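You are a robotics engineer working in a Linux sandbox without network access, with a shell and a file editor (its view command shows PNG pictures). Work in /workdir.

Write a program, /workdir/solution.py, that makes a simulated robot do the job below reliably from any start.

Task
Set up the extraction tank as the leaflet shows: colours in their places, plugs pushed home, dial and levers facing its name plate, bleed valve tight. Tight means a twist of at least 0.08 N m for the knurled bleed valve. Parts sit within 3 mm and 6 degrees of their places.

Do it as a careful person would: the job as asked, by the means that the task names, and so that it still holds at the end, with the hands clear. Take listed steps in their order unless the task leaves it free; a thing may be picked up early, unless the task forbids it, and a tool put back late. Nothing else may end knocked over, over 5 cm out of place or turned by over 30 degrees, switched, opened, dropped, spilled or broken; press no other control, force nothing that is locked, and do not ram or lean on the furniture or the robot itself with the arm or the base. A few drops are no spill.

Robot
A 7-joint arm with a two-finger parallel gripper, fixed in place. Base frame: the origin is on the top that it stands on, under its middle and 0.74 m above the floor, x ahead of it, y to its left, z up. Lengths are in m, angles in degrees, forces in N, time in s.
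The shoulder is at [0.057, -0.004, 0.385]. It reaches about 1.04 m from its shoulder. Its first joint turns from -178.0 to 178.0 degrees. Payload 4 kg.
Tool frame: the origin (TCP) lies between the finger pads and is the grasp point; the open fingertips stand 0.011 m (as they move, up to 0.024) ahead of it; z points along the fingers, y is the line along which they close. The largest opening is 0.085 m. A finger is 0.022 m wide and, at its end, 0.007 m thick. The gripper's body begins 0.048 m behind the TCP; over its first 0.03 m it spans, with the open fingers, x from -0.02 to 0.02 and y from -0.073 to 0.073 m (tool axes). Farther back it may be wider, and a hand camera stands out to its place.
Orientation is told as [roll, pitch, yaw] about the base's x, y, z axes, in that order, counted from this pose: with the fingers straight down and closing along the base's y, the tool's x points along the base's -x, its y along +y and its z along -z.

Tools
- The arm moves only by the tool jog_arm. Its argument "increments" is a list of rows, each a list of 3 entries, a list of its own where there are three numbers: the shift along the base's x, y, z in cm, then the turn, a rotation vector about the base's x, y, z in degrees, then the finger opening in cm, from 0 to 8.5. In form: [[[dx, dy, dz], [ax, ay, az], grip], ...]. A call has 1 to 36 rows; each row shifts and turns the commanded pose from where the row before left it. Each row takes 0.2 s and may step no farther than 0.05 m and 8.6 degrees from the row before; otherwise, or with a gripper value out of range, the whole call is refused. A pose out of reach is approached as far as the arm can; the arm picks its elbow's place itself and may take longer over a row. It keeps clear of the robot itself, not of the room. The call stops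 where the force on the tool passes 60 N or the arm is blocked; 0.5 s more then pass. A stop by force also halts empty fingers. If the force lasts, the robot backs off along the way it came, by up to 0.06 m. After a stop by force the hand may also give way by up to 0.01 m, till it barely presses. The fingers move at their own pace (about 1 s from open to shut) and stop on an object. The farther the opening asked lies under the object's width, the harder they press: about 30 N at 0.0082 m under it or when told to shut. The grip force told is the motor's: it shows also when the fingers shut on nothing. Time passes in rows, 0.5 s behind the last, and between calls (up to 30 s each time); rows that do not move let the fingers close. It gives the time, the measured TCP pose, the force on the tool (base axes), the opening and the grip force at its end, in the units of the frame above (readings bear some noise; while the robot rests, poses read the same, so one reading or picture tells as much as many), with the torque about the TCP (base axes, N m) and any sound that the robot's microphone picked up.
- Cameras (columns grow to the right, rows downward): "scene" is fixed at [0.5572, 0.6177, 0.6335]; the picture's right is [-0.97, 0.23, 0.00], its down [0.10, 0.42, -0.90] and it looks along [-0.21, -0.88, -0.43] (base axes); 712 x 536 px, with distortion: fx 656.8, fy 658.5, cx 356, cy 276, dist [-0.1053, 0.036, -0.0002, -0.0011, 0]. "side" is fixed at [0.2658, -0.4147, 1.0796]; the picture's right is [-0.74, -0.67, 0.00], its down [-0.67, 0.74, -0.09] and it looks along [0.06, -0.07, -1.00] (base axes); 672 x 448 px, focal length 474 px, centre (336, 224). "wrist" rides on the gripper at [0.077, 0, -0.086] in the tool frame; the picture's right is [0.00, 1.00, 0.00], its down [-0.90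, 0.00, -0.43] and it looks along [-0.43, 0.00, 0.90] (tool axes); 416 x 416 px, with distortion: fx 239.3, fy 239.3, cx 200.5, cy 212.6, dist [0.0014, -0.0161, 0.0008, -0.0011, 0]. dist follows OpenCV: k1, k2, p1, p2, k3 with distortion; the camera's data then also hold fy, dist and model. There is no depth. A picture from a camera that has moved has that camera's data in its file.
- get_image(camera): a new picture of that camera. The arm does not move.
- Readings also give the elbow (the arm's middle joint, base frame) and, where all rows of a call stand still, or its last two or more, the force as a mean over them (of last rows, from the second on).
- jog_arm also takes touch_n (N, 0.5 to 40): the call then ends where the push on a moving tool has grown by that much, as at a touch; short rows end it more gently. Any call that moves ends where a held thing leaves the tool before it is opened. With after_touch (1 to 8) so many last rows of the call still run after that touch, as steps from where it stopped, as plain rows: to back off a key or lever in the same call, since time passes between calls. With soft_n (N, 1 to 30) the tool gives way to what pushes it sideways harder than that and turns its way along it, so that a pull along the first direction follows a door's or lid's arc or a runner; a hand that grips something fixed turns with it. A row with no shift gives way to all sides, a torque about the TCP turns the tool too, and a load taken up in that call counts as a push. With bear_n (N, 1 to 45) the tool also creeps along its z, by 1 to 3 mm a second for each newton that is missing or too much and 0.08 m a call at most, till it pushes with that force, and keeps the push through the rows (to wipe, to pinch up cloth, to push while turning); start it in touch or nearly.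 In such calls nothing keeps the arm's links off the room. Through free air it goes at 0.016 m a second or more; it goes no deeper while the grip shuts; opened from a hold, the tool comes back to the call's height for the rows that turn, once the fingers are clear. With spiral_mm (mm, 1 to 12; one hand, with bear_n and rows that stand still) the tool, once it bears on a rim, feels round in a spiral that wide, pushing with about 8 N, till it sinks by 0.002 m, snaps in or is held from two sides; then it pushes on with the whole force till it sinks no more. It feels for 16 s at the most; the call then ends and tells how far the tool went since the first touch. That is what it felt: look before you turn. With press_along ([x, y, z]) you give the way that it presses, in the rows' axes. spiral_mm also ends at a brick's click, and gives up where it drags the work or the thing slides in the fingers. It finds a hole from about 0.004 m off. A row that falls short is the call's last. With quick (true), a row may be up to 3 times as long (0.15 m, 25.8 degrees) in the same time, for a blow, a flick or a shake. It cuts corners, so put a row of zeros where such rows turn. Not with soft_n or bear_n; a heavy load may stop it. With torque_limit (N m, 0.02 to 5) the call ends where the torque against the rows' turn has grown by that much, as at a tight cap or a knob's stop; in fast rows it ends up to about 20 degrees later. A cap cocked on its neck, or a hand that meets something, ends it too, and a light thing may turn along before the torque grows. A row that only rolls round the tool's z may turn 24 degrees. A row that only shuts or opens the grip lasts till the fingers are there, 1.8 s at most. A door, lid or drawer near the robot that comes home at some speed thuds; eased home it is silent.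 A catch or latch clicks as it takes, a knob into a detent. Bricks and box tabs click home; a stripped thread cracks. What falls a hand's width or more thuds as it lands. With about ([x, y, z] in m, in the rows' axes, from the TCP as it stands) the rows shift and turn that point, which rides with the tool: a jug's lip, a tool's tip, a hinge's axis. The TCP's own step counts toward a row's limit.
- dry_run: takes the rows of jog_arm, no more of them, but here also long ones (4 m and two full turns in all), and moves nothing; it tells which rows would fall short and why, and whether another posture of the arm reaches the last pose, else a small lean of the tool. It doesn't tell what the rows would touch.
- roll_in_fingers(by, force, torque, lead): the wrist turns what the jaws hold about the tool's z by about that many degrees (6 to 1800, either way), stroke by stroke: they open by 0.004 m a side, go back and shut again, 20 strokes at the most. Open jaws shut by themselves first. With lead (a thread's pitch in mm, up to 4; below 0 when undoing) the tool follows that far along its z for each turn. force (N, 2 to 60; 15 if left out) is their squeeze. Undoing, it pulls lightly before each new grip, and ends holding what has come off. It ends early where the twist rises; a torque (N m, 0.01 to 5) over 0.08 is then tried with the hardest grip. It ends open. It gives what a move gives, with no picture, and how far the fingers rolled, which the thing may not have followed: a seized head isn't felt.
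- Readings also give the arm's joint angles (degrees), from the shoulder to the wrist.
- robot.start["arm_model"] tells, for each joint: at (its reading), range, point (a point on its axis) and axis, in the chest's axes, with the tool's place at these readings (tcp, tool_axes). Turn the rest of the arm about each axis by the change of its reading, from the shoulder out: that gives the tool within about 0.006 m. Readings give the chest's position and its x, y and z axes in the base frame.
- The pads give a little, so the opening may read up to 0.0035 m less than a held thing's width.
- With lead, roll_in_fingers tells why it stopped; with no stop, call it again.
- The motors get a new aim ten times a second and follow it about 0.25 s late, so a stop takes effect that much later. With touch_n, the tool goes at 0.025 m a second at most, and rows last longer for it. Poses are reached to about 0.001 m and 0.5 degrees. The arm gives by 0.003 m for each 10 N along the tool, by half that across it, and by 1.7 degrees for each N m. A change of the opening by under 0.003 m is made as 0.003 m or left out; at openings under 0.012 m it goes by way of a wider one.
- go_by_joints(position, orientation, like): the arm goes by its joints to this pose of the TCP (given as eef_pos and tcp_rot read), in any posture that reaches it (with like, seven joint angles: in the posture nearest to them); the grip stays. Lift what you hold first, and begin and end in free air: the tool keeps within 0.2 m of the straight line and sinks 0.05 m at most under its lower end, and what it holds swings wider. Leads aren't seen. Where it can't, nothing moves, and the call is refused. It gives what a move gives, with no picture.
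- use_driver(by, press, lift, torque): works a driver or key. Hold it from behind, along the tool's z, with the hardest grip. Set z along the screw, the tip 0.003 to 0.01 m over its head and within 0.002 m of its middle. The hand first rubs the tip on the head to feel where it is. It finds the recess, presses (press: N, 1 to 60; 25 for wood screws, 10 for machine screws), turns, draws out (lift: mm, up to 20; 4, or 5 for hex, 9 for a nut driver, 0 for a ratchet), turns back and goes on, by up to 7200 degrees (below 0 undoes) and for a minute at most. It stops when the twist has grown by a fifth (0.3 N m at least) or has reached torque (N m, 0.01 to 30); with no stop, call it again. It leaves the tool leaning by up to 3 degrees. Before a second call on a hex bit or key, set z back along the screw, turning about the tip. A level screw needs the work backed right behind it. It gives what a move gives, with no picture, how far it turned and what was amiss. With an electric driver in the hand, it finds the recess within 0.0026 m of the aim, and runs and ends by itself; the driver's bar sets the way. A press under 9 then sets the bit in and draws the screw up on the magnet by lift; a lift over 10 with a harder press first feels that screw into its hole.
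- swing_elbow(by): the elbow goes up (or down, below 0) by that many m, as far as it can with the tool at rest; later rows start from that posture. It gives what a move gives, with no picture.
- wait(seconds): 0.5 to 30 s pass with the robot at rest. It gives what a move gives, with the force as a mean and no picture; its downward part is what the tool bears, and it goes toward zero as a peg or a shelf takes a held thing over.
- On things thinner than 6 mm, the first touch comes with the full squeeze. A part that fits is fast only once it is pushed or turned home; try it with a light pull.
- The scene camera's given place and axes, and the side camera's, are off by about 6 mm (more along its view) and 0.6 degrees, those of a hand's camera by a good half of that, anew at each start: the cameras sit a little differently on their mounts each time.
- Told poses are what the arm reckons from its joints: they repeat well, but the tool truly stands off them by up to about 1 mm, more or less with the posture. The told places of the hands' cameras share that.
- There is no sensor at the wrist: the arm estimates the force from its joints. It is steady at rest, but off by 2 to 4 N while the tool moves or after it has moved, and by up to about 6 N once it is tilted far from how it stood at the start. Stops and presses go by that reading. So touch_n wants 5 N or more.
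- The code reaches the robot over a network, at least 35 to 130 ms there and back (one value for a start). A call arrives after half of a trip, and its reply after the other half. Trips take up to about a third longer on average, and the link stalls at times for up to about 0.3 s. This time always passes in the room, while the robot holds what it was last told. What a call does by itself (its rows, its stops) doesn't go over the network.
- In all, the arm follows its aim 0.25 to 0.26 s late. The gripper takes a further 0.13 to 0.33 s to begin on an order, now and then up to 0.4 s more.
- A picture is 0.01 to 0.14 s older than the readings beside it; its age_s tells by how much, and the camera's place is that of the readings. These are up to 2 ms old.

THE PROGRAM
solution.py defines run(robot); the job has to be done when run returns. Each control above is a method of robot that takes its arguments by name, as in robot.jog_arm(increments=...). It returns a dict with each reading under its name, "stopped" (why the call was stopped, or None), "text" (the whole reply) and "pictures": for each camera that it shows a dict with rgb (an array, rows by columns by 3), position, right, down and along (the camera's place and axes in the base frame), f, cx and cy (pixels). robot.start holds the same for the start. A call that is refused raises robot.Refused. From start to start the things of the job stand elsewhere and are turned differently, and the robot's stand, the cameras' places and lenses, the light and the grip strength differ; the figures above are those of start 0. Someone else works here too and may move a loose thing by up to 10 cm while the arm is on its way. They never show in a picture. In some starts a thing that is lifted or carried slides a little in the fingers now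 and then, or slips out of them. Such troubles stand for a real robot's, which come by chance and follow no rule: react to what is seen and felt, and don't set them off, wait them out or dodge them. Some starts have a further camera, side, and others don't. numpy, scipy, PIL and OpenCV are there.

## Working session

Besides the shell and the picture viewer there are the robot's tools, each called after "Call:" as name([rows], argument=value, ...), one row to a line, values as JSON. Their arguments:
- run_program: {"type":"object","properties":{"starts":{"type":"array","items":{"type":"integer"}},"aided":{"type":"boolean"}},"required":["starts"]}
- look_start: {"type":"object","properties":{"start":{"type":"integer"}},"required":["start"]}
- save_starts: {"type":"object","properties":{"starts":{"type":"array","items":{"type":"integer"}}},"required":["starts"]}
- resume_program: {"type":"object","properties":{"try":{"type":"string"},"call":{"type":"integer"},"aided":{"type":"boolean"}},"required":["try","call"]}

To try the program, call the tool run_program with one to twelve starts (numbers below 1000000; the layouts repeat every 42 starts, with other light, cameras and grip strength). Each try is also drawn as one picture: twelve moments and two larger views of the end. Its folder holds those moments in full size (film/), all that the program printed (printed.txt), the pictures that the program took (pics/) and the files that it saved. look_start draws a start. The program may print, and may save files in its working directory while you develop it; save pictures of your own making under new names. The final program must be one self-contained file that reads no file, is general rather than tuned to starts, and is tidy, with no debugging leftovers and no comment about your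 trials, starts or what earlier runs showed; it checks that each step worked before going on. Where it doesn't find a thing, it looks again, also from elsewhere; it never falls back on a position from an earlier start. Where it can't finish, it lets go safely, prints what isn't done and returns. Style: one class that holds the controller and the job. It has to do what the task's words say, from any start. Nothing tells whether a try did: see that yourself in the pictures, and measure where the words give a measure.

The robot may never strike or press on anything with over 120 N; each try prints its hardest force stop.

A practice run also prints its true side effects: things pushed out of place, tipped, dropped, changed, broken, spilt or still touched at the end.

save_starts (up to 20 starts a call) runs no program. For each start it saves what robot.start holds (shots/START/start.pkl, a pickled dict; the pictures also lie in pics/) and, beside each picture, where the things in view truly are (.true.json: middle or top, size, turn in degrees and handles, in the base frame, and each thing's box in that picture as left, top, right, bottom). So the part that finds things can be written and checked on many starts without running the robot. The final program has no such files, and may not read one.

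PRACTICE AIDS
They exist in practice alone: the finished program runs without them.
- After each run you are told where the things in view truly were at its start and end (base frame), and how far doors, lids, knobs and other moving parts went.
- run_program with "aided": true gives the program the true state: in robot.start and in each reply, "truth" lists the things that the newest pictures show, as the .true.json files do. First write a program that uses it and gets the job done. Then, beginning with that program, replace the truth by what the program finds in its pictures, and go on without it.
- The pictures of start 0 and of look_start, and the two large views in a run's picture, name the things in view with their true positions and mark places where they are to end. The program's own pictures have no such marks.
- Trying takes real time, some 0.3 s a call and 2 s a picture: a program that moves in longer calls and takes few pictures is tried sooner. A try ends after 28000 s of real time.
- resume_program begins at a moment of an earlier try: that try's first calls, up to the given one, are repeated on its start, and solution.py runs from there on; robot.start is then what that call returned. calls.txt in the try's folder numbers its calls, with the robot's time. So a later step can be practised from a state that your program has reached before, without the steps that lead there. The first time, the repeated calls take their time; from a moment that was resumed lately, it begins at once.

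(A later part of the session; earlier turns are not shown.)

```bash
cd /workdir; cat src/f_job.py
```

```text
    # ------------------------------------------------------------ choosing moves

    def ground_for(self, thing):
        """Bare places on the table, in easy reach, where a thing may lie as it does; a raised lever is laid down."""
        axis, body = thing.T[:3, 2], thing.body
        rest = from_rotvec(swing(axis, axis * [1, 1, 0] if body.small else EZ)) @ thing.T[:3, :3]
        if body is STOPCOCK and -0.96 < rest[2, 1] < -0.2:
            rest = axes(rest[:, 2], np.cross(unit(rest[:, 1] * [1, 1, 0]) + 0.33 * EZ, rest[:, 2]))
        if thing is self.held and body.small:
            rests = turn(EY, np.arange(-45, 46, 5)) @ DOWN @ thing.in_hand[:3, :3]
            rest = rests[np.abs(rests[:, 2, 2]).argmin()]
        points = (body.points[::max(1, len(body.points) // 80)] - body.middle) @ rest.T
        steps = np.arange(-0.7, 0.71, 0.02)
        places = field(steps, steps, 0.5 * MM + (-points[:, 2].min() if body.small else body.middle[2]))
        places = places[(np.abs(np.linalg.norm(places, axis=1) - 0.53) < 0.15) & (bare_round(self.top, places) > 0.04)]
        poses = frame(turn(EZ, np.arange(0, 360, 20)), places[:, None]).reshape(-1, 4, 4)
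        spare = bare_round(self.top, carry(poses, points)).min(1)
        poses, spare = poses[spare > 0.01], spare[spare > 0.01]
        spare = np.minimum(spare, clearance(placed(np.c_[points, 0 * points[:, 0]], poses), self.besides(thing), False))
        costs = 30 * np.linalg.norm(poses[:, :3, 3] - middle_of(thing), axis=1) + 500 * np.maximum(0.03 - spare, 0)
        best = spread_out(np.c_[poses[:, :2, 3], 0.1 * poses[:, :2, 0]], -costs - 999 * (spare < 0.01), 0.03, 80)
        poses, costs = poses[best] @ frame(rest, -rest @ body.middle), costs[best]
        for k, T in enumerate(poses):
            length = T[:3, 2 if body.small else 0]
            picks = frame(axes(-EZ - length * body.small, np.array([length, -length])), spot(T, body.middle) + 0.01 * EZ)
            room = clearance(placed(hand_balls(0.05), picks), self.besides(thing), False)
            costs[k] += min(min(2 * self.strain(pick) + 1000 * max(0.02 - r, 0), 30) for pick, r in zip(picks, room))
        return make_site(None, poses, costs=costs - costs.min()) if len(poses) else None

    def berths_for(self, thing):
        """The board's free holes in which a small thing can stand, away from where it is."""
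        board, depth = self.things["board"], (thing.body.berth_depth - 4) * MM
        taken = [other.T[:3, 3] for other in self.loose() if stands(other)]
        holes = [h for radius in thing.body.berths for h in holes_for(board, radius * MM)
                 if all(np.linalg.norm((place - spot(board.T, h[:3, 3]))[:2]) > 0.008 for place in taken)]
        return make_site(board, shifted(all_round(holes, 20), 4 * MM * EZ), depth, depth - 1.5 * MM) if holes else None

    def neighbours(self, thing):
        """The loose small things close by a thing, the nearest first."""
        return sorted((t for t in self.loose() if t is not thing and apart(t, thing) < 0.03), key=lambda t: apart(t, thing))

    def choose(self, thing, site, fresh):
        """The next move: a thing to its site, to a hole of the board or to a better place, or a neighbour out of its way."""
        upright = thing.body.small and stands(thing) and not self.held
        berths = self.berths_for(thing) if thing.body.small and not (upright and site) else None
        ground = self.ground_for(thing) if self.held or fresh and not upright else None
        easy, hard = ((site, 30), (berths, 42), (ground, 45)), ((site, 60), (berths, 80), (ground, 80), (site, 90))

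        def first(options, others):
            moves = (place and best_move(self.arm, thing, place, others, worst, self.strain) for place, worst in options)
            return next(filter(None, moves), None)

        others = self.besides(thing)
        move = first(easy, others)
        if move or self.held or not site:
            return move or first(hard, others)
        near = [t for t in self.neighbours(thing) if t.name not in self.set_aside]
        for options in (easy, hard):
            move = options is hard and first(hard, others)
            if move:
                return move
            for group in [[t] for t in near] + [near] * (len(near) > 1):
                if first(options, [other for other in others if not any(other is t for t in group)]):
                    move = next(filter(None, (self.choose(t, None, True) for t in group)), None)
                    if move:
                        return move
        return None

    def way_down(self):
        """The move that lays the held thing on the table, or else stands it in the board."""
        thing, ground = self.held, self.ground_for(self.held)
        return ground and best_move(self.arm, thing, ground, self.besides(thing), 90, self.strain) or self.choose(
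            thing, None, False)

    # ------------------------------------------------------------ taking and placing

    def come_over(self, T, up=EZ):
        """Takes the open hand to a little above a pose; tells whether it got there."""
        aboves = shifted(T, np.array([0.05, 0.065, 0.08, 0.1, 0.12])[:, None] * up)
        clear = hand_room(aboves, WIDE, self.obstacles()) > 0.012
        if clear.any() and self.travel(aboves[clear][0]):
            return True
        self.dead_ends.append(T)
        return False

    def shove(self, thing):
        """Pushes a thing that no grip reaches to where one may; tells whether there was a way."""
        if thing.body.small:
            shove = not stands(thing) and best_rake(self.arm, thing, self.besides(thing), self.strain, self.top)
        else:
            shove = best_shove(self.arm, thing, self.besides(thing), self.strain)
        if shove and self.come_over(shove[1]):
            opening, start, stroke = shove
            if not self.touch_up(thing, [self.shoot()]):
                self.dead_ends.append(start)
                return True
            self.set_opening(opening)
            self.line(shifted(start, 0.015 * EZ))
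            self.line(start, 2.5 * MM, touch_n=10)
            if gap(self.tool, start)[0] < 3 * MM:
                self.line(shifted(self.tool, stroke), 4 * MM, touch_n=20)
                self.line(shifted(self.aim, -0.1 * stroke))
            else:
                self.dead_ends.append(start)
            self.line(shifted(self.aim, 0.05 * EZ))
            self.set_opening(WIDE)
            self.hunt(thing.name)
        return bool(shove)

    def grasp(self, move):
        """Shuts the fingers on a thing, and tells whether they have it.

        It balks if a last look doesn't show the thing there, and asks less of that look each time in a row.
        """
        thing, hold = move.thing, move.hold
        up = thing.T[:3, 2] if stands(thing) else EZ
        planned = thing.T @ move.grip
        if not self.come_over(planned, up):
            return False
        view, least = self.shoot(), 0.45 - 0.1 * min(self.balks, 2)
        there = self.confirm(thing, self.close_views + [view]) and merit(thing, [view], self.besides(thing)) > least
        pick = thing.T @ move.grip
        if not there or np.any(np.greater(gap(planned, pick), (4 * MM if thing.body.small else 6 * MM, 9))):
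            self.balks += 1
            self.dead_ends += [planned] * (self.balks > 2)
            return False
        self.balks = 0
        if hold.flat:
            pick = frame(axes(pick[:3, 2], np.cross(pick[:3, 1] * [1, 1, 0], pick[:3, 2])), pick[:3, 3] - 3 * MM * EZ)
        pick = above_table(pick, hold.width)
        self.set_opening(hold.width + 2 * GAP)
        self.line(shifted(pick, 0.015 * up))
        self.line(shifted(pick, -4 * MM * hold.flat * EZ), 2 * MM, touch_n=8 if hold.flat else 10)
        arrived = gap(self.tool, pick)[0] < 3.5 * MM
        if arrived:
            self.set_opening(hold.width - 0.009)
        if not (arrived and -4 * MM < self.width - hold.width < 2 * MM):
            self.dead_ends.append(pick)
            self.let_go(hold.width, up)
            return False
        self.held, thing.hold = thing, hold
        thing.in_hand = inverse(self.tool) @ thing.T
        thing.in_hand[1] = inverse(move.grip)[1]
        thing.in_hand[:3, :3] = Rotation.from_matrix(thing.in_hand[:3, :3]).as_matrix()
        self.memorise_load()
        return True

    def lift(self):
        """Draws the held thing off its place."""
        up = self.held.T[:3, 2] if stands(self.held) else EZ
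        self.line(shifted(self.aim, 0.012 * up), 3 * MM)
        self.line(shifted(self.aim, 0.023 * up))

    def let_go(self, width, up=EZ):
        """Opens the fingers and draws them off."""
        if self.held:
            self.held.in_hand, self.held = None, None
        self.set_opening(max(width, self.width) + 2 * GAP - MM)
        self.line(shifted(self.aim, 0.01 * up), 5 * MM)
        self.line(shifted(self.aim, 0.04 * up))
        self.set_opening(WIDE)

    def tool_for(self, move):
        """The tool's pose that has the held thing at its goal."""
        return goals_of(move.site)[move.goal] @ inverse(self.held.in_hand)

    def base_in_place(self, move):
        """Carries the load high over the assembly to where its base shows, and tells whether that is still there."""
        self.line(self.aloft(self.aim))
        above = self.aloft(self.tool_for(move))
        if not self.held.body.small:
            above = min((shifted(above, aside * above[:3, 1] + 0.02 * EZ) for aside in (-0.09, 0.09)), key=self.strain)
        return self.travel(above) and self.touch_up(move.site.base, [self.shoot()])

    def put(self, move, wary=False):
        """Takes the held thing to its goal and lets go of it there; tells whether it got there.

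        If wary, it turns back where the goal's base doesn't show in its place.
        """
        site = move.site
        if self.is_fitted(site.base) and not self.base_in_place(move) and wary:
            return False
        if not self.travel(shifted(self.tool_for(move), (site.depth + 0.02) * EZ)):
            self.dead_ends.append(self.tool_for(move))
            return False
        view = self.check_load()
        if site.base and self.held.merit < LOST:
            return False
        if site.base and self.held.body.small and not self.touch_up(site.base, [view]) and wary:
            return False
        if self.lower(move):
            self.let_go(move.hold.width)
            return True
        self.rise_over(self.tool_for(move), site.depth + 0.02)
        self.check_load()
        return False

    def rise_over(self, T, height):
        """Goes straight up, if the tool is less than so high above a pose."""
        rise = T[2, 3] + height - self.aim[2, 3]
        if rise > 3 * MM:
            self.line(shifted(self.aim, rise * EZ), 6 * MM)

    def touch_down(self, T, depth):
        """Comes down to a pose in a hole so deep, making up for the arm's lag; the result is the height of the touch."""
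        self.touches += 1
        self.rise_over(T, depth + 0.02)
        self.line(shifted(T, (depth + 0.016) * EZ), 0.01)
        T = shifted(T, (T - self.tool)[:3, 3] * [1, 1, 0])
        self.line(shifted(T, (depth + 0.014) * EZ))
        self.line(shifted(T, -2 * MM * EZ), 2 * MM, touch_n=8)
        return self.tool[2, 3] - T[2, 3]

    def push_home(self):
        """Pushes the held plug down in stages, keeping the hand on its line; tells whether it snapped in."""
        start = self.tool
        for _ in range(7):
            if self.held.fast or self.force > 33 or gap(start, self.tool)[0] > 0.012:
                break
            self.line(shifted(self.aim, (start - self.tool)[:3, 3] * [1, 1, 0] - 5 * MM * EZ), 2 * MM)
        self.line(self.tool, 6 * MM)
        return self.held.fast

    def find_hole(self, T, site):
        """Touches down at and round a pose till the held thing sinks in, and a plug goes home; tells whether it did."""
        heights, rim, grip, pushed = [], site.depth, self.held.in_hand, False
        for offset in PECKS:
            if len(heights) in (1, 7) or pushed:
                self.rise_over(T, site.depth + 0.02)
                self.check_load()
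                if gap(grip, self.held.in_hand)[0] > 1.5 * MM or self.held.merit < LOST:
                    return False
            heights.append(self.touch_down(shifted(T, offset), site.depth))
            inside, deepest = max([rim] + heights * self.held.body.small) - site.sinks, np.argmin(heights)
            if heights[deepest] < min(inside, heights[-1]):
                heights[deepest] = self.touch_down(shifted(T, PECKS[deepest]), site.depth)
            pushed = self.held.fast or heights[deepest] < inside
            if pushed:
                if not site.push or self.push_home():
                    return True
                rim = heights[deepest]
                heights = [min(height, rim) for height in heights]
        return False

    def lower(self, move):
        """Lowers the held thing into its place by feel, and makes it fast there; tells whether that worked."""
        site, T = move.site, self.tool_for(move)
        if site.base is None:
            if self.touch_down(T, 0) > 3 * MM:
                self.line(shifted(T, -2 * MM * EZ), 2 * MM, touch_n=8)
        elif not self.find_hole(T, site):
            return False
        if site.screwed:
            self.screw_in()
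        return True

    def screw_in(self):
        """Turns the held thing down its thread till it is tight."""
        thing = self.held
        thing.in_hand, self.held = None, None
        for _ in range(5):
            self.aim = None
            reply = self.note(self.robot.roll_in_fingers(by=1800, force=15, torque=0.12, lead=1))
            thing.fast = bool(reply["stopped"]) or reply["fingers rolled"] < 200
            if thing.fast:
                break

    def carry_out(self, move):
        """Makes a move, trying again while the thing is in the hand; the move that was made is the result, if any.

        A thing that keeps missing its hole, or has moved in the fingers, is laid down to be gripped anew.
        """
        thing, self.touches = move.thing, 0
        if not self.grasp(move):
            return None
        self.lift()
        for misses in range(6):
            if self.put(move, wary=not misses):
                return move
            if move.site.base is not None:
                self.locate(move.site.base.name)
            again = move.site.base and misses < 3 and self.touches < 1.5 * len(PECKS) and thing.merit >= LOST
            move = again and self.choose(thing, move.site, False) or self.way_down()
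            if move is None:
                break
        raise Stuck(f"can't put the {thing.name} down")

    def drag(self, thing, change):
        """Grips a thing that is in its place and moves it a little without lifting it; tells whether there was a grip."""
        move = best_move(self.arm, thing, make_site(None, thing.T), self.besides(thing), 90, self.strain)
        if move and self.grasp(move):
            old = thing.T
            self.line(change @ self.aim, 4 * MM)
            self.let_go(move.hold.width)
            self.follow(thing, old)
        return bool(move)

    def draw_nearer(self, site):
        """Slides the assembly by its lid till the hand can stand straight over a site; tells whether that was wanted."""
        tank, over = self.things["tank"], frame(DOWN, goals_of(site)[0, :3, 3] + 0.075 * EZ)
        far, bearing, _ = field(np.arange(0.01, 0.14, 0.005), np.arange(-60, 61, 10), 0).T
        shifts = far[:, None] * (turn(EZ, heading(self.arm.shoulder - over[:3, 3]) + bearing) @ EX)
        others = [other for other in self.obstacles() if not self.is_fitted(other)]
        room = clearance(placed(body_balls(TANK), shifted(tank.T, shifts)), others, False)
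        costs = far + 10 * np.maximum(0.01 - room, 0) + 9 * ~in_reach(self.arm, shifted(over, shifts))
        return not in_reach(self.arm, over) and self.drag(self.locate("lid"), frame(p=shifts[costs.argmin()]))

    # ------------------------------------------------------------ the steps

    def sits_at(self, thing, site):
        """Whether the close views show a thing at a site, about as well as anywhere else."""
        goals, others = goals_of(site), self.besides(thing)
        goal = goals[np.argmax(goals[:, :3, 0] @ thing.T[:3, 0])]
        trial = make_thing(thing.body, goal)
        fit(trial, self.close_views, others, [0.1, 0.1, 0.1, 0.1, 0.1, 3], (2, 2))
        score = merit(trial, self.close_views, others)
        if score > max(thing.merit - 0.12, 0.55):
            thing.T, thing.merit = trial.T, score
            if thing.body is GAUGE:
                read_dial(thing, self.close_views, others)
        turned = max(between(goal[:3, k], thing.T[:3, k]) for k in ([2] if thing.body.round else [0, 2]))
        return thing.merit > 0.55 and np.linalg.norm(spot(goal, thing.body.middle) - middle_of(thing)) < 3 * MM and turned < 5

    def is_home(self, name, site):
        """Looks for a thing, and tells whether it is at its site, and fast there if it has to be."""
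        for _ in range(3):
            thing = self.things.get(name)
            seen = thing and self.look_closely(thing)
            if thing and np.linalg.norm(middle_of(thing) - spot(goals_of(site)[0], thing.body.middle)) < 0.03:
                self.touch_up(site.base, self.close_views)
                if self.sits_at(thing, site) or thing.fast:
                    return thing.fast or not (site.push or site.screwed)
            if seen:
                return False
            self.hunt(name)
        raise Stuck(f"can't make out the {name}")

    def advance(self, thing, site):
        """Does the next thing that brings a part nearer to its site; tells whether there was anything to do."""
        strays = [other.name for other in self.loose() if other.merit < 0.55]
        for name in strays + [thing.name] * bool(strays):
            self.locate(name)
        move = self.choose(thing, site, not self.laid) or self.laid and self.choose(thing, site, True)
        if site.screwed and not (move and move.site is site) and self.draw_nearer(site):
            return True
        if not move:
            return any(map(self.shove, [thing, *self.neighbours(thing)]))
        if move.thing is thing:
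            move = self.carry_out(move)
            self.laid = move.site.base is None if move else self.laid
        else:
            name = move.thing.name
            move = self.choose(self.locate(name), None, True)
            if not move or self.carry_out(move):
                self.set_aside.append(name)
                self.locate(name)
        return True

    def install(self, name, site):
        """Brings a thing to its site, and sees that it is there and faces the right way."""
        self.laid, self.set_aside, turns = False, [], 0
        for _ in range(14):
            try:
                if not self.is_home(name, site):
                    if self.advance(self.things[name], site):
                        continue
                    break
                thing, turns = self.things[name], turns + 1
                askew = wrap(heading(goals_of(site)[0, :3, 0]) - heading(thing.T[:3, 0]))
                if thing.body.round or not site.push or abs(askew) < (3.5 if turns < 3 else 6):
                    return
                if not self.drag(thing, frame(turn(EZ, np.clip(askew, -65, 65)), thing.T[:3, 3]) @ frame(p=-thing.T[:3, 3])):
                    self.faults += [f"the {name} doesn't face the name plate"] * bool(abs(askew) > 6)
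                    return
            except Slipped:
                thing = self.held
                self.let_go(thing.hold.width)
                thing.T = shifted(thing.T, -middle_of(thing)[2] * EZ)
                self.hunt(thing.name)
        raise Stuck(f"the {name} isn't in its place")

    def sites(self):
        """The steps of the leaflet: each part with its site."""
        def at(*place):
            return frame(p=np.array(place) * MM)

        tank, rack, lid = (self.things[name] for name in ("tank", "rack", "lid"))
        return {
            "rack": make_site(tank, all_round(at(0, 0, 10), 180), 0.062, 0.049),
            **{f"{c} tube": make_site(rack, all_round(at(x, 0, 4)), 0.026, 0.013) for c, x in zip(COLOURS, ROW)},
            "lid": make_site(tank, at(0, 0, 65), 0.008, 0.004),
            "gauge": make_site(lid, at(-66, 33, 19.7), 0.0105, 0.004, push=True),
            "valve": make_site(lid, all_round(at(66, 33, 20)), 0.01, 0.0035, screwed=True),
            **{f"stopcock {k + 1}": make_site(lid, at(x, 0, 21), 0.0085, 0.0013, push=True) for k, x in enumerate(ROW)},
            **{f"{c} cartridge": make_site(lid, all_round(at(x, 0, 47.5)), 0.009, 0.0026, push=True) for c, x in zip(COLOURS, ROW)}}

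    def assemble(self):
        """Fits the parts in the leaflet's order."""
        tank = self.things["tank"]
        for name, site in self.sites().items():
            self.install(name, site)
            thing = self.things[name]
            self.assembly.append(thing)
            if thing.body.small:
                thing.T = goals_of(site)[0]
            else:
                yaw = heading(thing.T[:3, 0]) + 180 * (thing.T[:3, 0] @ tank.T[:3, 0] < 0)
                thing.T = frame(turn(EZ, yaw), [*thing.T[:2, 3], goals_of(site)[0, 2, 3]])

    def look_over(self):
        """Pictures the finished work, and sees that the parts on the lid are still there."""
        lid = self.locate("lid")
        views = self.close_views + self.look_at(middle_of(lid), 0.22, (35, 45), side=EZ - lid.T[:3, 1])
        for thing in self.assembly:
            if thing.fast and merit(thing, views, self.besides(thing)) < 0.3:
                raise Stuck(f"the {thing.name} doesn't show in its place")

    def withdraw(self):
        """Sets down what is still held, and takes the hand up and clear."""
        with suppress(Slipped):
            move = self.held and self.way_down()
            if self.held and not (move and self.put(move)):
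                self.line(shifted(self.aim, -self.aim[2, 3] * EZ), 5 * MM, touch_n=8)
        if self.held:
            self.let_go(self.width)
        self.line(pulled_in(self.arm, shifted(self.aim, 0.08 * EZ)))

    def work(self):
        """Does the job, or prints what is left of it."""
        try:
            self.survey()
            self.assemble()
            self.look_over()
        except Exception as trouble:
            left = [name for name in ("rack", "lid", *SMALL_THINGS) if not self.is_fitted(self.things.get(name))]
            self.faults += [str(trouble)] + [f"not fitted: {', '.join(left)}"] * bool(left)
        print(f"Not done: {'; '.join(self.faults)}." if self.faults else "The extraction tank is set up.")
        self.withdraw()


def run(robot):
    TankJob(robot).work()
```

```bash
cd /workdir; cat src/e_see.py src/d_motion.py
```

```text
    # ------------------------------------------------------------ looking

    def shoot(self):
        """Takes a picture with the hand camera; the load is blanked out."""
        picture = self.robot.get_image(camera="wrist")["pictures"]["wrist"]
        told = told_camera(picture)
        self.camera_offsets.append(told[:3, 3] - spot(self.tool, CAMERA[:3, 3]))
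        self.tool = shifted(told, -np.median(self.camera_offsets, 0)) @ inverse(CAMERA)
        if self.held:
            self.held.T = self.tool @ self.held.in_hand
        view = make_view(picture, self.tool, self.mount, self.width)
        view.maps = colour_maps(view, self.cast)
        return without(view, [self.held]) if self.held else view

    def outlooks(self, tilts):
        """Turns of the camera to choose from, and the line along which each is to see its target.

        The target is seen past a load, and a large load is kept level.
        """
        if self.held:
            yaw, aside, _ = field(np.arange(0, 360, 30), [-0.62, 0.62], 0).T
            R = self.tool[:3, :3] @ self.mount[:3, :3]
            down = swing(R[:, 2], -EZ) * self.held.body.small
            R = turn(EZ, yaw) @ from_rotvec(unit(down) * max(np.linalg.norm(down) - 25, 0)) @ R
            return R, unit(R[:, :, 2] + aside[:, None] / (1 + self.held.body.small) * R[:, :, 0] - 0.25 * R[:, :, 1])
        tilt, bearing, spin = field(tilts, np.arange(0, 360, 30), np.arange(0, 360, 30)).T
        R = (turn(EZ, bearing) @ turn(EY, 180 - tilt) @ turn(EZ, spin))[(tilt > 0) | (bearing == 0)]
        return R @ turn(EX, -8), R[:, :, 2]

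    def look_at(self, point, distance, tilts=(0, 15, 30), unlike=(), side=None, yaw=None, thing=None):
        """Pictures a point or thing, if possible from a side, at a yaw or unlike other views: a list of one or none."""
        R, sight = self.outlooks(tilts)
        tools = frame(R, point - (distance + 0.08 * bool(self.held)) * sight) @ inverse(self.mount)
        cost = 0.25 * np.linalg.norm(rotvec(tools[:, :3, :3] @ self.tool[:3, :3].T), axis=1)
        cost += 100 * np.linalg.norm(tools[:, :3, 3] - self.tool[:3, 3], axis=1)
        cost += 1.5 * np.maximum(between(tools[:, :3, 2], -EZ) - 35, 0)
        for view in unlike:
            cost += 3 * np.maximum(38 - between(sight, point - view.T[:3, 3]), 0)
        if side is not None:
            cost += between(-sight, side)
        if yaw is not None:
            cost += np.abs(wrap(lean_and_yaw(tools[:, :3, :3])[1] - yaw))
        if thing is not None and thing.body.small:
            eyes, which = np.unique((point - distance * sight).round(4), axis=0, return_inverse=True)
            cost += 120 * np.array([hidden(thing, self.besides(thing), eye).mean() for eye in eyes])[which.ravel()]
        tries = 0
        for k in np.argsort(cost + 1000 * ~in_reach(self.arm, tools))[:200]:
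            if self.load_room(tools[k:k + 1])[0] >= FREE and self.good_postures(tools[k])[1].min(initial=999) < 60:
                if self.travel(tools[k]):
                    return [self.shoot()]
                tries += 1
                if tries == 4:
                    break
        return []

    def search(self, name, views, centre, radius, least=0.72, fallen=False):
        """Searches the views for a thing round a centre, and tells whether it is plain to see."""
        thing, body = self.things.get(name), BODIES[name]
        others = [other for other in self.besides(thing) if not (self.is_fitted(thing) and self.is_fitted(other))]
        found = []
        for breadth in (5, 16) if views else ():
            found += candidates(tumbled(body) if fallen else body, views, others, centre, radius, self.top, self.chance, breadth)[:1]
            if not found or not 0.4 < found[0].merit < 1:
                break
        best = max(found, key=lambda t: t.merit, default=None)
        if best is None or best.merit < least:
            return False
        thing = self.things.setdefault(name, make_thing(body, best.T, name))
        old, thing.T, thing.merit = thing.T, best.T, best.merit
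        if thing.body.round:
            thing.T = frame(from_rotvec(swing(old[:3, 2], best.T[:3, 2])) @ old[:3, :3], best.T[:3, 3])
        if thing.body.twofold and thing.T[:3, 0] @ old[:3, 0] < 0:
            thing.T = thing.T @ frame(turn(EZ, 180))
        self.follow(thing, old)
        return True

    def is_fitted(self, thing):
        return any(member is thing for member in self.assembly)

    def follow(self, thing, old):
        """Moves the rest of the assembly along with a member that has a new pose."""
        if self.is_fitted(thing):
            change = thing.T @ inverse(old)
            for member in self.assembly:
                member.T = member.T if member is thing else change @ member.T

    def survey(self):
        """Finds all the things of the job, and how the camera sits on the hand."""
        ahead = table_heading(self.robot.start["pictures"]["scene"])
        self.line(shifted(self.aim, max(0.34 - self.aim[2, 3], 0) * EZ), 0.04)
        self.things["unseen"] = make_thing(UNSEEN, frame())
        targets = [turn(EZ, ahead + aside) @ EX * reach for reach, aside in
                   ((0.58, 0), (0.78, -8), (0.42, 22), (0.62, -28), (0.75, 18), (0.4, -20), (0.6, 40))]
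        views = []

        def find_from_above(names):
            while True:
                if len(views) >= 3:
                    self.cast = colour_cast(views)
                    for view in views:
                        view.T, view.maps = view.tool @ self.mount, colour_maps(view, self.cast)
                    self.top = table_top(views)
                    unseen = self.things.pop("unseen", None)
                    names = [n for n in names if not self.search(
                        n, views, turn(EZ, ahead) @ EX * 0.55, 0.6, 0.8 if targets else 0.6)]
                    if unseen and "leaflet" not in self.things:
                        self.things["unseen"] = unseen
                    if not names:
                        return
                if not targets:
                    raise Stuck(f"can't find the {names[0]}")
                point = targets.pop(0)
                views.extend(self.look_at(point, 0.49, (0, 15, 25), side=EZ - unit(point) * (np.linalg.norm(point) - 0.5)))

        find_from_above(["leaflet", "board"])
        along = heading(self.things["board"].T[:3, 0])
        along += 90 * round(wrap(heading(self.things["leaflet"].T[:3, 0]) - along) / 90)
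        self.things["wall"] = make_thing(WALL, frame(turn(EZ, along)), "wall")
        near = self.calibrate_on_board(views)
        find_from_above(["leaflet", "tank", "lid", "rack"])
        self.find_small_things(near)
        self.find_name_plate()

    def calibrate_on_board(self, far_views):
        """Pictures the board from all round with the hand turned; the views are the result."""
        board, views = self.things["board"], []
        centre, ahead = middle_of(board), heading(board.T[:3, 3])
        for yaw, bearing, distance in ((20, 0, 0.33), (80, 90, 0.25), (140, 135, 0.3), (-160, 180, 0.25),
                                       (-100, 270, 0.3), (-40, 315, 0.25)):
            out = turn(EZ, ahead + bearing) @ EX
            views += self.look_at(centre + 0.04 * out, distance, (10, 20, 30), side=EZ + 0.4 * out, yaw=ahead + yaw)
        own_view = SimpleNamespace(**vars(views[0]))
        own_view.image, own_view.free = np.median([v.image for v in views + far_views], 0), np.ones_like(own_view.free)
        fingers, steps = make_thing(FINGERS, own_view.tool), np.arange(-10, 10, 0.6) * MM
        seen = slide_onto_edges(fingers, own_view, field(steps, steps, 1.5 * steps[::2]) @ own_view.T[:3, :3].T)
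        first, trials = inverse(seen.T) @ own_view.T, []
        while len(trials) < 6 or len(trials) < 60 and max(trial[0] for trial in trials) < 0.5:
            off = self.chance.normal(size=3) * [MM, MM, 0] * min(3 + len(trials) / 2, 10)
            trial = make_thing(BOARD, board.T @ frame(turn(EZ, 180 * len(trials)), off))
            mount = calibrate(views + far_views, trial, first, own_view, fingers)
            trials.append((support(trial, views, []), trial.T, mount))
        _, board.T, self.mount = max(trials, key=lambda trial: trial[0])
        for view in views:
            view.T = view.tool @ self.mount
        return views

    def find_small_things(self, views):
        """Searches the board and the table round it, with more views as long as something is missing."""
        centre = self.things["board"].T[:3, 3]
        for bearings in ((), (0, 120, 240), (60, 180, 300)):
            for bearing in bearings:
                views = views + self.look_at(centre + turn(EZ, bearing) @ EX * 0.15, 0.27)
            for name in SMALL_THINGS:
                if name not in self.things:
                    self.search(name, views, centre, 0.3)
            if all(name in self.things for name in SMALL_THINGS):
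                return

    def find_name_plate(self):
        """Turns the tank's frame so that its name plate is on the -y side."""
        tank, contrast = self.locate("tank"), 0
        for side in (1, -1) * 3:
            views = self.look_at(middle_of(tank), 0.25, (30, 40), side=EZ + side * tank.T[:3, 1])
            if views and self.confirm(tank, views):
                contrast += plate_side(tank, views)
            else:
                self.locate("tank")
            if abs(contrast) > 0.4:
                tank.T = tank.T @ frame(turn(EZ, 180 * (contrast < 0)))
                self.assembly.append(tank)
                return
        raise Stuck("can't see the name plate")

    def confirm(self, thing, views):
        """Fits a thing to close views, and tells whether they show it about where it was."""
        others, old = self.besides(thing), thing.T
        slack = thing.body.slack * (0.6 if thing.body.small else 0.4)
        if self.is_fitted(thing):
            slack[2:5] = 0.001
        fit(thing, views, others, slack)
        thing.merit = hop(thing, views, others, slack, self.chance, 5)
        there = thing.merit >= (0.6 if thing.body.small else 0.7)
        thing.T = thing.T if there else old
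        self.follow(thing, old)
        if thing.body.small and not thing.fast and thing.merit < 1.0:
            there |= self.search(thing.name, views, middle_of(thing) * [1, 1, 0], 0.06, thing.merit + 0.03 if there else 0.75)
        if not there:
            return False
        if thing.body is GAUGE:
            read_dial(thing, views, others)
        lowest = carry(thing.T, thing.body.points)[:, 2].min()
        if thing.body.small and abs(lowest) < 2.5 * MM:
            thing.T = shifted(thing.T, -lowest * EZ)
        return True

    def check_round(self, centre, radius, views, but):
        """Sees that the things round a place are still where they were."""
        for other in self.besides(but):
            if other.name not in BODIES or self.is_fitted(other) and (other.body is not TANK or self.is_fitted(but)):
                continue
            if other.body.small and np.linalg.norm(middle_of(other) - centre) < radius:
                if obscurity(other, views, self.besides(other)) < 0.1 and not self.confirm(other, views):
                    self.search(other.name, views, centre * [1, 1, 0], 0.15, 0.8)
            elif not other.body.small and distance_to(other.body, spot(inverse(other.T), centre)) < radius / 2:
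                if not self.touch_up(other, views):
                    self.search(other.name, views, middle_of(other) * [1, 1, 0], 0.13, 0.9)

    def hunt(self, name):
        """Searches for a thing that isn't where it was: round that place, then all over the table."""
        thing = self.things.get(name)
        if self.is_fitted(thing):
            thing = self.things["lid" if self.is_fitted(self.things["lid"]) else "tank"]
            name = thing.name
        last = middle_of(thing or self.things["board"]) * [1, 1, 0]
        level = thing.T[2, 3] if self.is_fitted(thing) else 0
        steps = np.arange(-0.9, 0.91, 0.2)
        places = field(steps, steps, 0)
        places = places[(inset(self.top, places) > 0) & (np.abs(np.linalg.norm(places, axis=1) - 0.55) < 0.35)
                        & (carry(inverse(self.things["leaflet"].T), places)[:, 2] > 0)]
        for centre in [last, *places[np.argsort(np.linalg.norm(places - last, axis=1))]]:
            views = []
            for _ in range(3 if centre is last else 2):
                views += self.look_at(centre + level * EZ, 0.3, unlike=views, yaw=lean_and_yaw(self.tool[:3, :3])[1] + 60)
            found = self.search(name, views, centre + level * EZ, 0.22)
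            if name in ("lid", "rack") and not self.is_fitted(thing):
                found |= self.search(name, views, centre, 0.15, thing.merit + 0.05 if found else 0.72, fallen=True)
            if found:
                self.check_round(centre, 0.13, views, self.things[name])
                if self.look_closely(self.things[name]):
                    return
        raise Stuck(f"can't find the {name}")

    def look_closely(self, thing):
        """Finds a thing's pose, and that of its loose neighbours, from two close views; tells whether it is there."""
        distance = 0.17 if thing.body.small else 0.23
        low = thing.body is GAUGE and thing.T[2, 2] > 0.5
        front = (2 - 1.3 * low) * EZ - thing.T[:3, 1] if thing.body is GAUGE else None
        views = self.look_at(middle_of(thing), distance, (35, 45, 55) if low else (15, 25), side=front, thing=thing)
        views += self.look_at(middle_of(thing), distance, (15, 25, 35), unlike=views, thing=thing)
        self.close_views = views
        if not (views and self.confirm(thing, views)):
            return False
        self.check_round(middle_of(thing), 0.08, views, thing)
        return True

    def locate(self, name):
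        """The thing of that name, with its pose from close views, wherever it has got to."""
        for _ in range(3):
            if name in self.things and self.look_closely(self.things[name]):
                return self.things[name]
            self.hunt(name)
        raise Stuck(f"can't make out the {name}")

    def loose(self):
        return [t for t in self.things.values() if t.body.small and not self.is_fitted(t) and t is not self.held]

    def view_of_load(self, view):
        """The same picture with the load showing; the fingers hide nothing of a small one."""
        free = np.ones_like(view.free) if self.held.body.small else hand_mask(view.lens, self.mount, self.width)
        return SimpleNamespace(**{**vars(view), "free": free})

    def memorise_load(self):
        """Pictures the thing that has just been gripped, and notes where its edges are."""
        view, thing = self.view_of_load(self.shoot()), self.held
        fit(thing, [view], self.besides(thing), SNUG, (2, 2), axes(thing.T[:3, 2], self.tool[:3, 1]))
        thing.in_hand, thing.hung = inverse(self.tool) @ thing.T, -self.tool[2, :3]
        thing.imprint = imprint(thing, view, self.besides(thing))

    def check_load(self):
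        """Pictures the held thing and finds whether it has slid in the fingers; the view past it is the result."""
        past, thing = self.shoot(), self.held
        view, basis = self.view_of_load(past), axes(middle_of(thing) - past.T[:3, 3], self.tool[:3, 1])
        downs = unit(np.array([thing.hung, -self.tool[2, :3]]) * [1, 0, 1])

        def attempt(shift, twist, slack, reaches):
            ghost = make_thing(thing.imprint, self.tool @ frame(turn(EY, twist), shift) @ thing.in_hand)
            fit(ghost, [view], [], slack, reaches, basis)
            change = inverse(self.tool) @ ghost.T @ inverse(thing.in_hand)
            aside = np.linalg.norm(np.cross(downs, change[:3, 3]), axis=1).min()
            doubt = 10 * np.linalg.norm(change[:3, 3]) + 40 * aside + 0.007 * abs(rotvec(change[:3, :3])[1])
            return support(ghost, [view], [], 4) - doubt, ghost.T

        loose = [0.4, 1, 0.2 if thing.body.small else 1, 3, 1, 1]
        thing.merit, _ = attempt(np.zeros(3), 0, SNUG, (2, 2))
        trials = [attempt(far * MM * down, twist, loose, (4, 3, 2, 2, 1.5)) for down in downs[:1 + (between(*downs) > 15)]
                  for far in (-6, -3, 0, 3, 6, 9, 12, 16) for twist in (0, -7, 7, -15, 15, -24, 24)]
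        score, T = max(trials, key=lambda trial: trial[0])
        if score > max(1.3 * thing.merit, 0.42):
            thing.T, thing.in_hand, thing.merit = T, inverse(self.tool) @ T, score
        thing.hung = downs[1]
        return without(past, [thing])

    def touch_up(self, thing, views):
        """Corrects a standing thing's place by the little that its visible edges tell; tells whether it is there."""
        old, others = thing.T, self.besides(thing)
        fit(thing, views, others, [0.5, 0.5, 0.001, 0.001, 0.001, 0.2], (3, 2, 2))
        there = support(thing, views, others) > 0.27
        thing.T = thing.T if there else old
        self.follow(thing, old)
        return there



# ---------------------------------------------------------------- the job

class Stuck(Exception):
    """The job can't go on."""


class Slipped(Exception):
    """The held part has left the fingers."""


class TankJob:
    """The arm's controller and the job that it does."""

    def __init__(self, robot):
        self.robot = robot
        self.arm = measure_arm(robot.start)
        self.chance = np.random.default_rng(0)
        self.mount, self.camera_offsets, self.cast = CAMERA, [], np.zeros(2, np.float32)
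        self.top = None
        self.things = {"stand": make_thing(STAND, frame(), "stand")}
        self.assembly = []
        self.held = None
        self.dead_ends, self.faults = [], []
        self.close_views = []
        self.set_aside, self.laid, self.touches, self.balks = [], False, 0, 0
        self.opening = WIDE
        self.aim = None
        self.note(robot.start)

    # ------------------------------------------------------------ moving

    def note(self, reply):
        self.reply, self.joints, self.width = reply, np.array(reply["joint angles"]), reply["width"]
        self.tool = frame(Rotation.from_euler("xyz", reply["tcp_rot"], degrees=True).as_matrix() @ DOWN,
                          reply["eef_pos"])
        self.force = reply["wrist_force"][2]
        if self.aim is None or reply["stopped"] or self.force < 6 and np.any(np.greater(gap(self.aim, self.tool), (2 * MM, 1.2))):
            self.aim = self.tool
        if self.held:
            self.held.T = self.tool @ self.held.in_hand
            self.held.fast |= "snap" in reply["text"].partition("heard")[2]
            if "left the tool" in (reply["stopped"] or "") or self.width < self.opening + 2 * MM:
                raise Slipped
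        return reply

    def line(self, T, step=0.02, **options):
        """Moves the tool straight to a pose."""
        shift, twist = T[:3, 3] - self.aim[:3, 3], rotvec(T[:3, :3] @ self.aim[:3, :3].T)
        n = int(np.clip(np.ceil(max(np.linalg.norm(shift) / step, np.linalg.norm(twist) / 7)), 1, 36))
        self.aim = T
        row = [list(shift / n * 100), list(twist / n), self.opening * 100]
        return self.note(self.robot.jog_arm(increments=[row] * n, **options))

    def set_opening(self, opening):
        opening = float(np.clip(opening, 0, WIDE))
        if opening != self.opening:
            self.opening = opening
            self.line(self.aim)

    def besides(self, thing):
        return [other for other in self.things.values() if other is not thing and other is not self.held]

    def obstacles(self):
        return self.besides(None)

    def load_balls(self):
        """Balls in the tool's frame that cover the hand and what it holds."""
        balls = hand_balls(round(self.width, 3))
        if self.held:
            balls = np.r_[balls, placed(body_balls(self.held.body), self.held.in_hand[None])[0]]
        return balls

    def load_room(self, poses):
        return clearance(placed(self.load_balls(), poses), self.obstacles())

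    def arm_room(self, joints):
        return clearance(arm_balls(self.arm, joints), self.obstacles())

    def good_postures(self, T):
        """Joint angles that reach a pose with room for the links, and the cost of each."""
        swings = np.array([0, -12, 12, -25, 25, -40, 40, -55, 55])
        found = postures(self.arm, T, swings)
        spare = np.minimum(found - self.arm.range[:, 0], self.arm.range[:, 1] - found)
        spare[:, 3] += 6
        cost = (0.6 * np.tile(np.abs(swings), 2) + 0.1 * np.abs(found[:, 4]) + 2 * np.maximum(22 - spare.min(1), 0)
                + 2 * np.maximum(18 - np.abs(found[:, 5]), 0) + 60 * (found[:, 5] < 0))
        good = (spare.min(1) > 7) & in_reach(self.arm, T)
        if good.any():
            good[good] = self.arm_room(found[good]) > 0.024
        return found[good], cost[good]

    def strain(self, T):
        """The cost of the arm's posture as it comes down to a pose."""
        if any(np.all(np.less(gap(T, other), (0.015, 20))) for other in self.dead_ends):
            return 999
        return 0.12 * max(self.good_postures(shifted(T, rise * EZ))[1].min(initial=9999) for rise in (0, 0.05))

    def over(self, T):
        """The lowest pose straight over the given one at which the hand and its load are in free air."""
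        poses = shifted(T, np.arange(0, 0.2, 0.006)[:, None] * EZ)
        rise = np.minimum(self.load_room(poses), FREE).argmax()
        return pulled_in(self.arm, poses[rise]) if rise else T

    def rooms(self, path):
        """The least room that the links and the hand have in many postures, and that between the two."""
        return np.array([self.arm_room(path).min(), self.load_room(forward(self.arm, path)[2]).min(),
                         own_room(self.arm, path, self.load_balls()[::10]).min()])

    def leg_is_clear(self, start, end, margins):
        """Whether the links and the hand keep their margins on the way between two postures."""
        sweep = np.linalg.norm(np.diff(arm_balls(self.arm, np.linspace(start, end, 5)), axis=0), axis=-1).sum(0).max()
        return np.all(self.rooms(np.linspace(start, end, int(sweep / 0.012 + np.abs(end - start)[4:].max() / 3) + 3)) > margins)

    def raised(self, joints, lift):
        T = shifted(forward(self.arm, joints[None])[2][0], lift * EZ)
        found = postures(self.arm, pulled_in(self.arm, T), np.arange(-60, 61, 5))
        return found[np.abs(found - joints).sum(1).argmin()]

    def route(self, end, barred):
        """Joint angles to pass on the way to the given ones, none near a barred one; a load keeps near the straight line."""
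        both = np.array([self.joints, end])
        halfway = forward(self.arm, both)[2][:, :3, 3].mean(0)
        margins, ways = np.minimum(self.rooms(both), FREE) - 4 * MM, [[]]
        for lift in (0.04, 0.08, 0.14, 0.22, 0.32):
            a, b = (self.raised(q, lift) for q in both)
            m = steered(self.arm, both.mean(0), halfway + lift * EZ)
            ways += [[m], [a], [b], [a, b]]
        for way in ways:
            if np.all(np.abs(np.reshape(way, (-1, 7)) - self.arm.range.mean(1)) < np.ptp(self.arm.range, axis=1) / 2 - 2):
                stops = [q for leg in zip([self.joints, *way], [*way, end])
                         for q in straight_legs(self.arm, *leg, 0.06 if self.held else 0.15)]
                if all(np.abs(q - other).max() > 8 for q in stops for other in barred) and all(
                        self.leg_is_clear(*leg, margins) for leg in zip([self.joints, *stops], stops)):
                    return stops
        return None

    def swing_leg(self, T, joints):
        """Goes by the joints to a pose, in shorter legs if the robot won't take the whole; tells whether it got there."""
        angles = Rotation.from_matrix(T[:3, :3] @ DOWN).as_euler("xyz", degrees=True)
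        try:
            reply = self.robot.go_by_joints(position=list(T[:3, 3]), orientation=list(angles), like=list(joints))
        except self.robot.Refused:
            middle = (self.joints + joints) / 2
            return (np.abs(joints - middle).max() > 10 and self.swing_leg(forward(self.arm, middle[None])[2][0], middle)
                    and self.swing_leg(T, joints))
        self.aim = T
        self.note(reply)
        if not reply["stopped"] and 5 * MM < gap(self.tool, T)[0] < 0.04:
            self.line(T)
        return not self.reply["stopped"] and gap(self.tool, T)[0] < 0.02

    def swing_to(self, T):
        """Takes the tool to a pose in free air, by other ways where the robot won't take one; tells whether it got there."""
        (ends, costs), barred = self.good_postures(T), []
        while len(barred) < 30:
            order = np.argsort(costs + 0.15 * np.abs(ends - self.joints).max(1))[:4 + len(barred)]
            stops = next(filter(None, (self.route(end, barred) for end in ends[order])), None)
            if not stops:
                break
            poses = [*forward(self.arm, np.array(stops))[2][:-1], T]
            barred.append(next((q for pose, q in zip(poses, stops) if not self.swing_leg(pose, q)), None))
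            if barred[-1] is None or self.reply["stopped"]:
                return barred[-1] is None
        return False

    def travel(self, T):
        """Takes the tool straight up into free air, across and straight down to a pose; tells whether it got there."""
        start, end = self.over(self.aim), self.over(T)
        if start is not self.aim:
            self.line(start)
        return self.swing_to(end) and (end is T or not self.line(T)["stopped"])

    def aloft(self, T):
        """The pose, raised till the hand and its load are well above the whole assembly."""
        top = max(carry(member.T, member.body.corners)[:, 2].max() for member in self.assembly)
        balls = placed(self.load_balls(), T[None])[0]
        return pulled_in(self.arm, shifted(T, max(top + FREE + MM - np.min(balls[:, 2] - balls[:, 3]), 0) * EZ))
```

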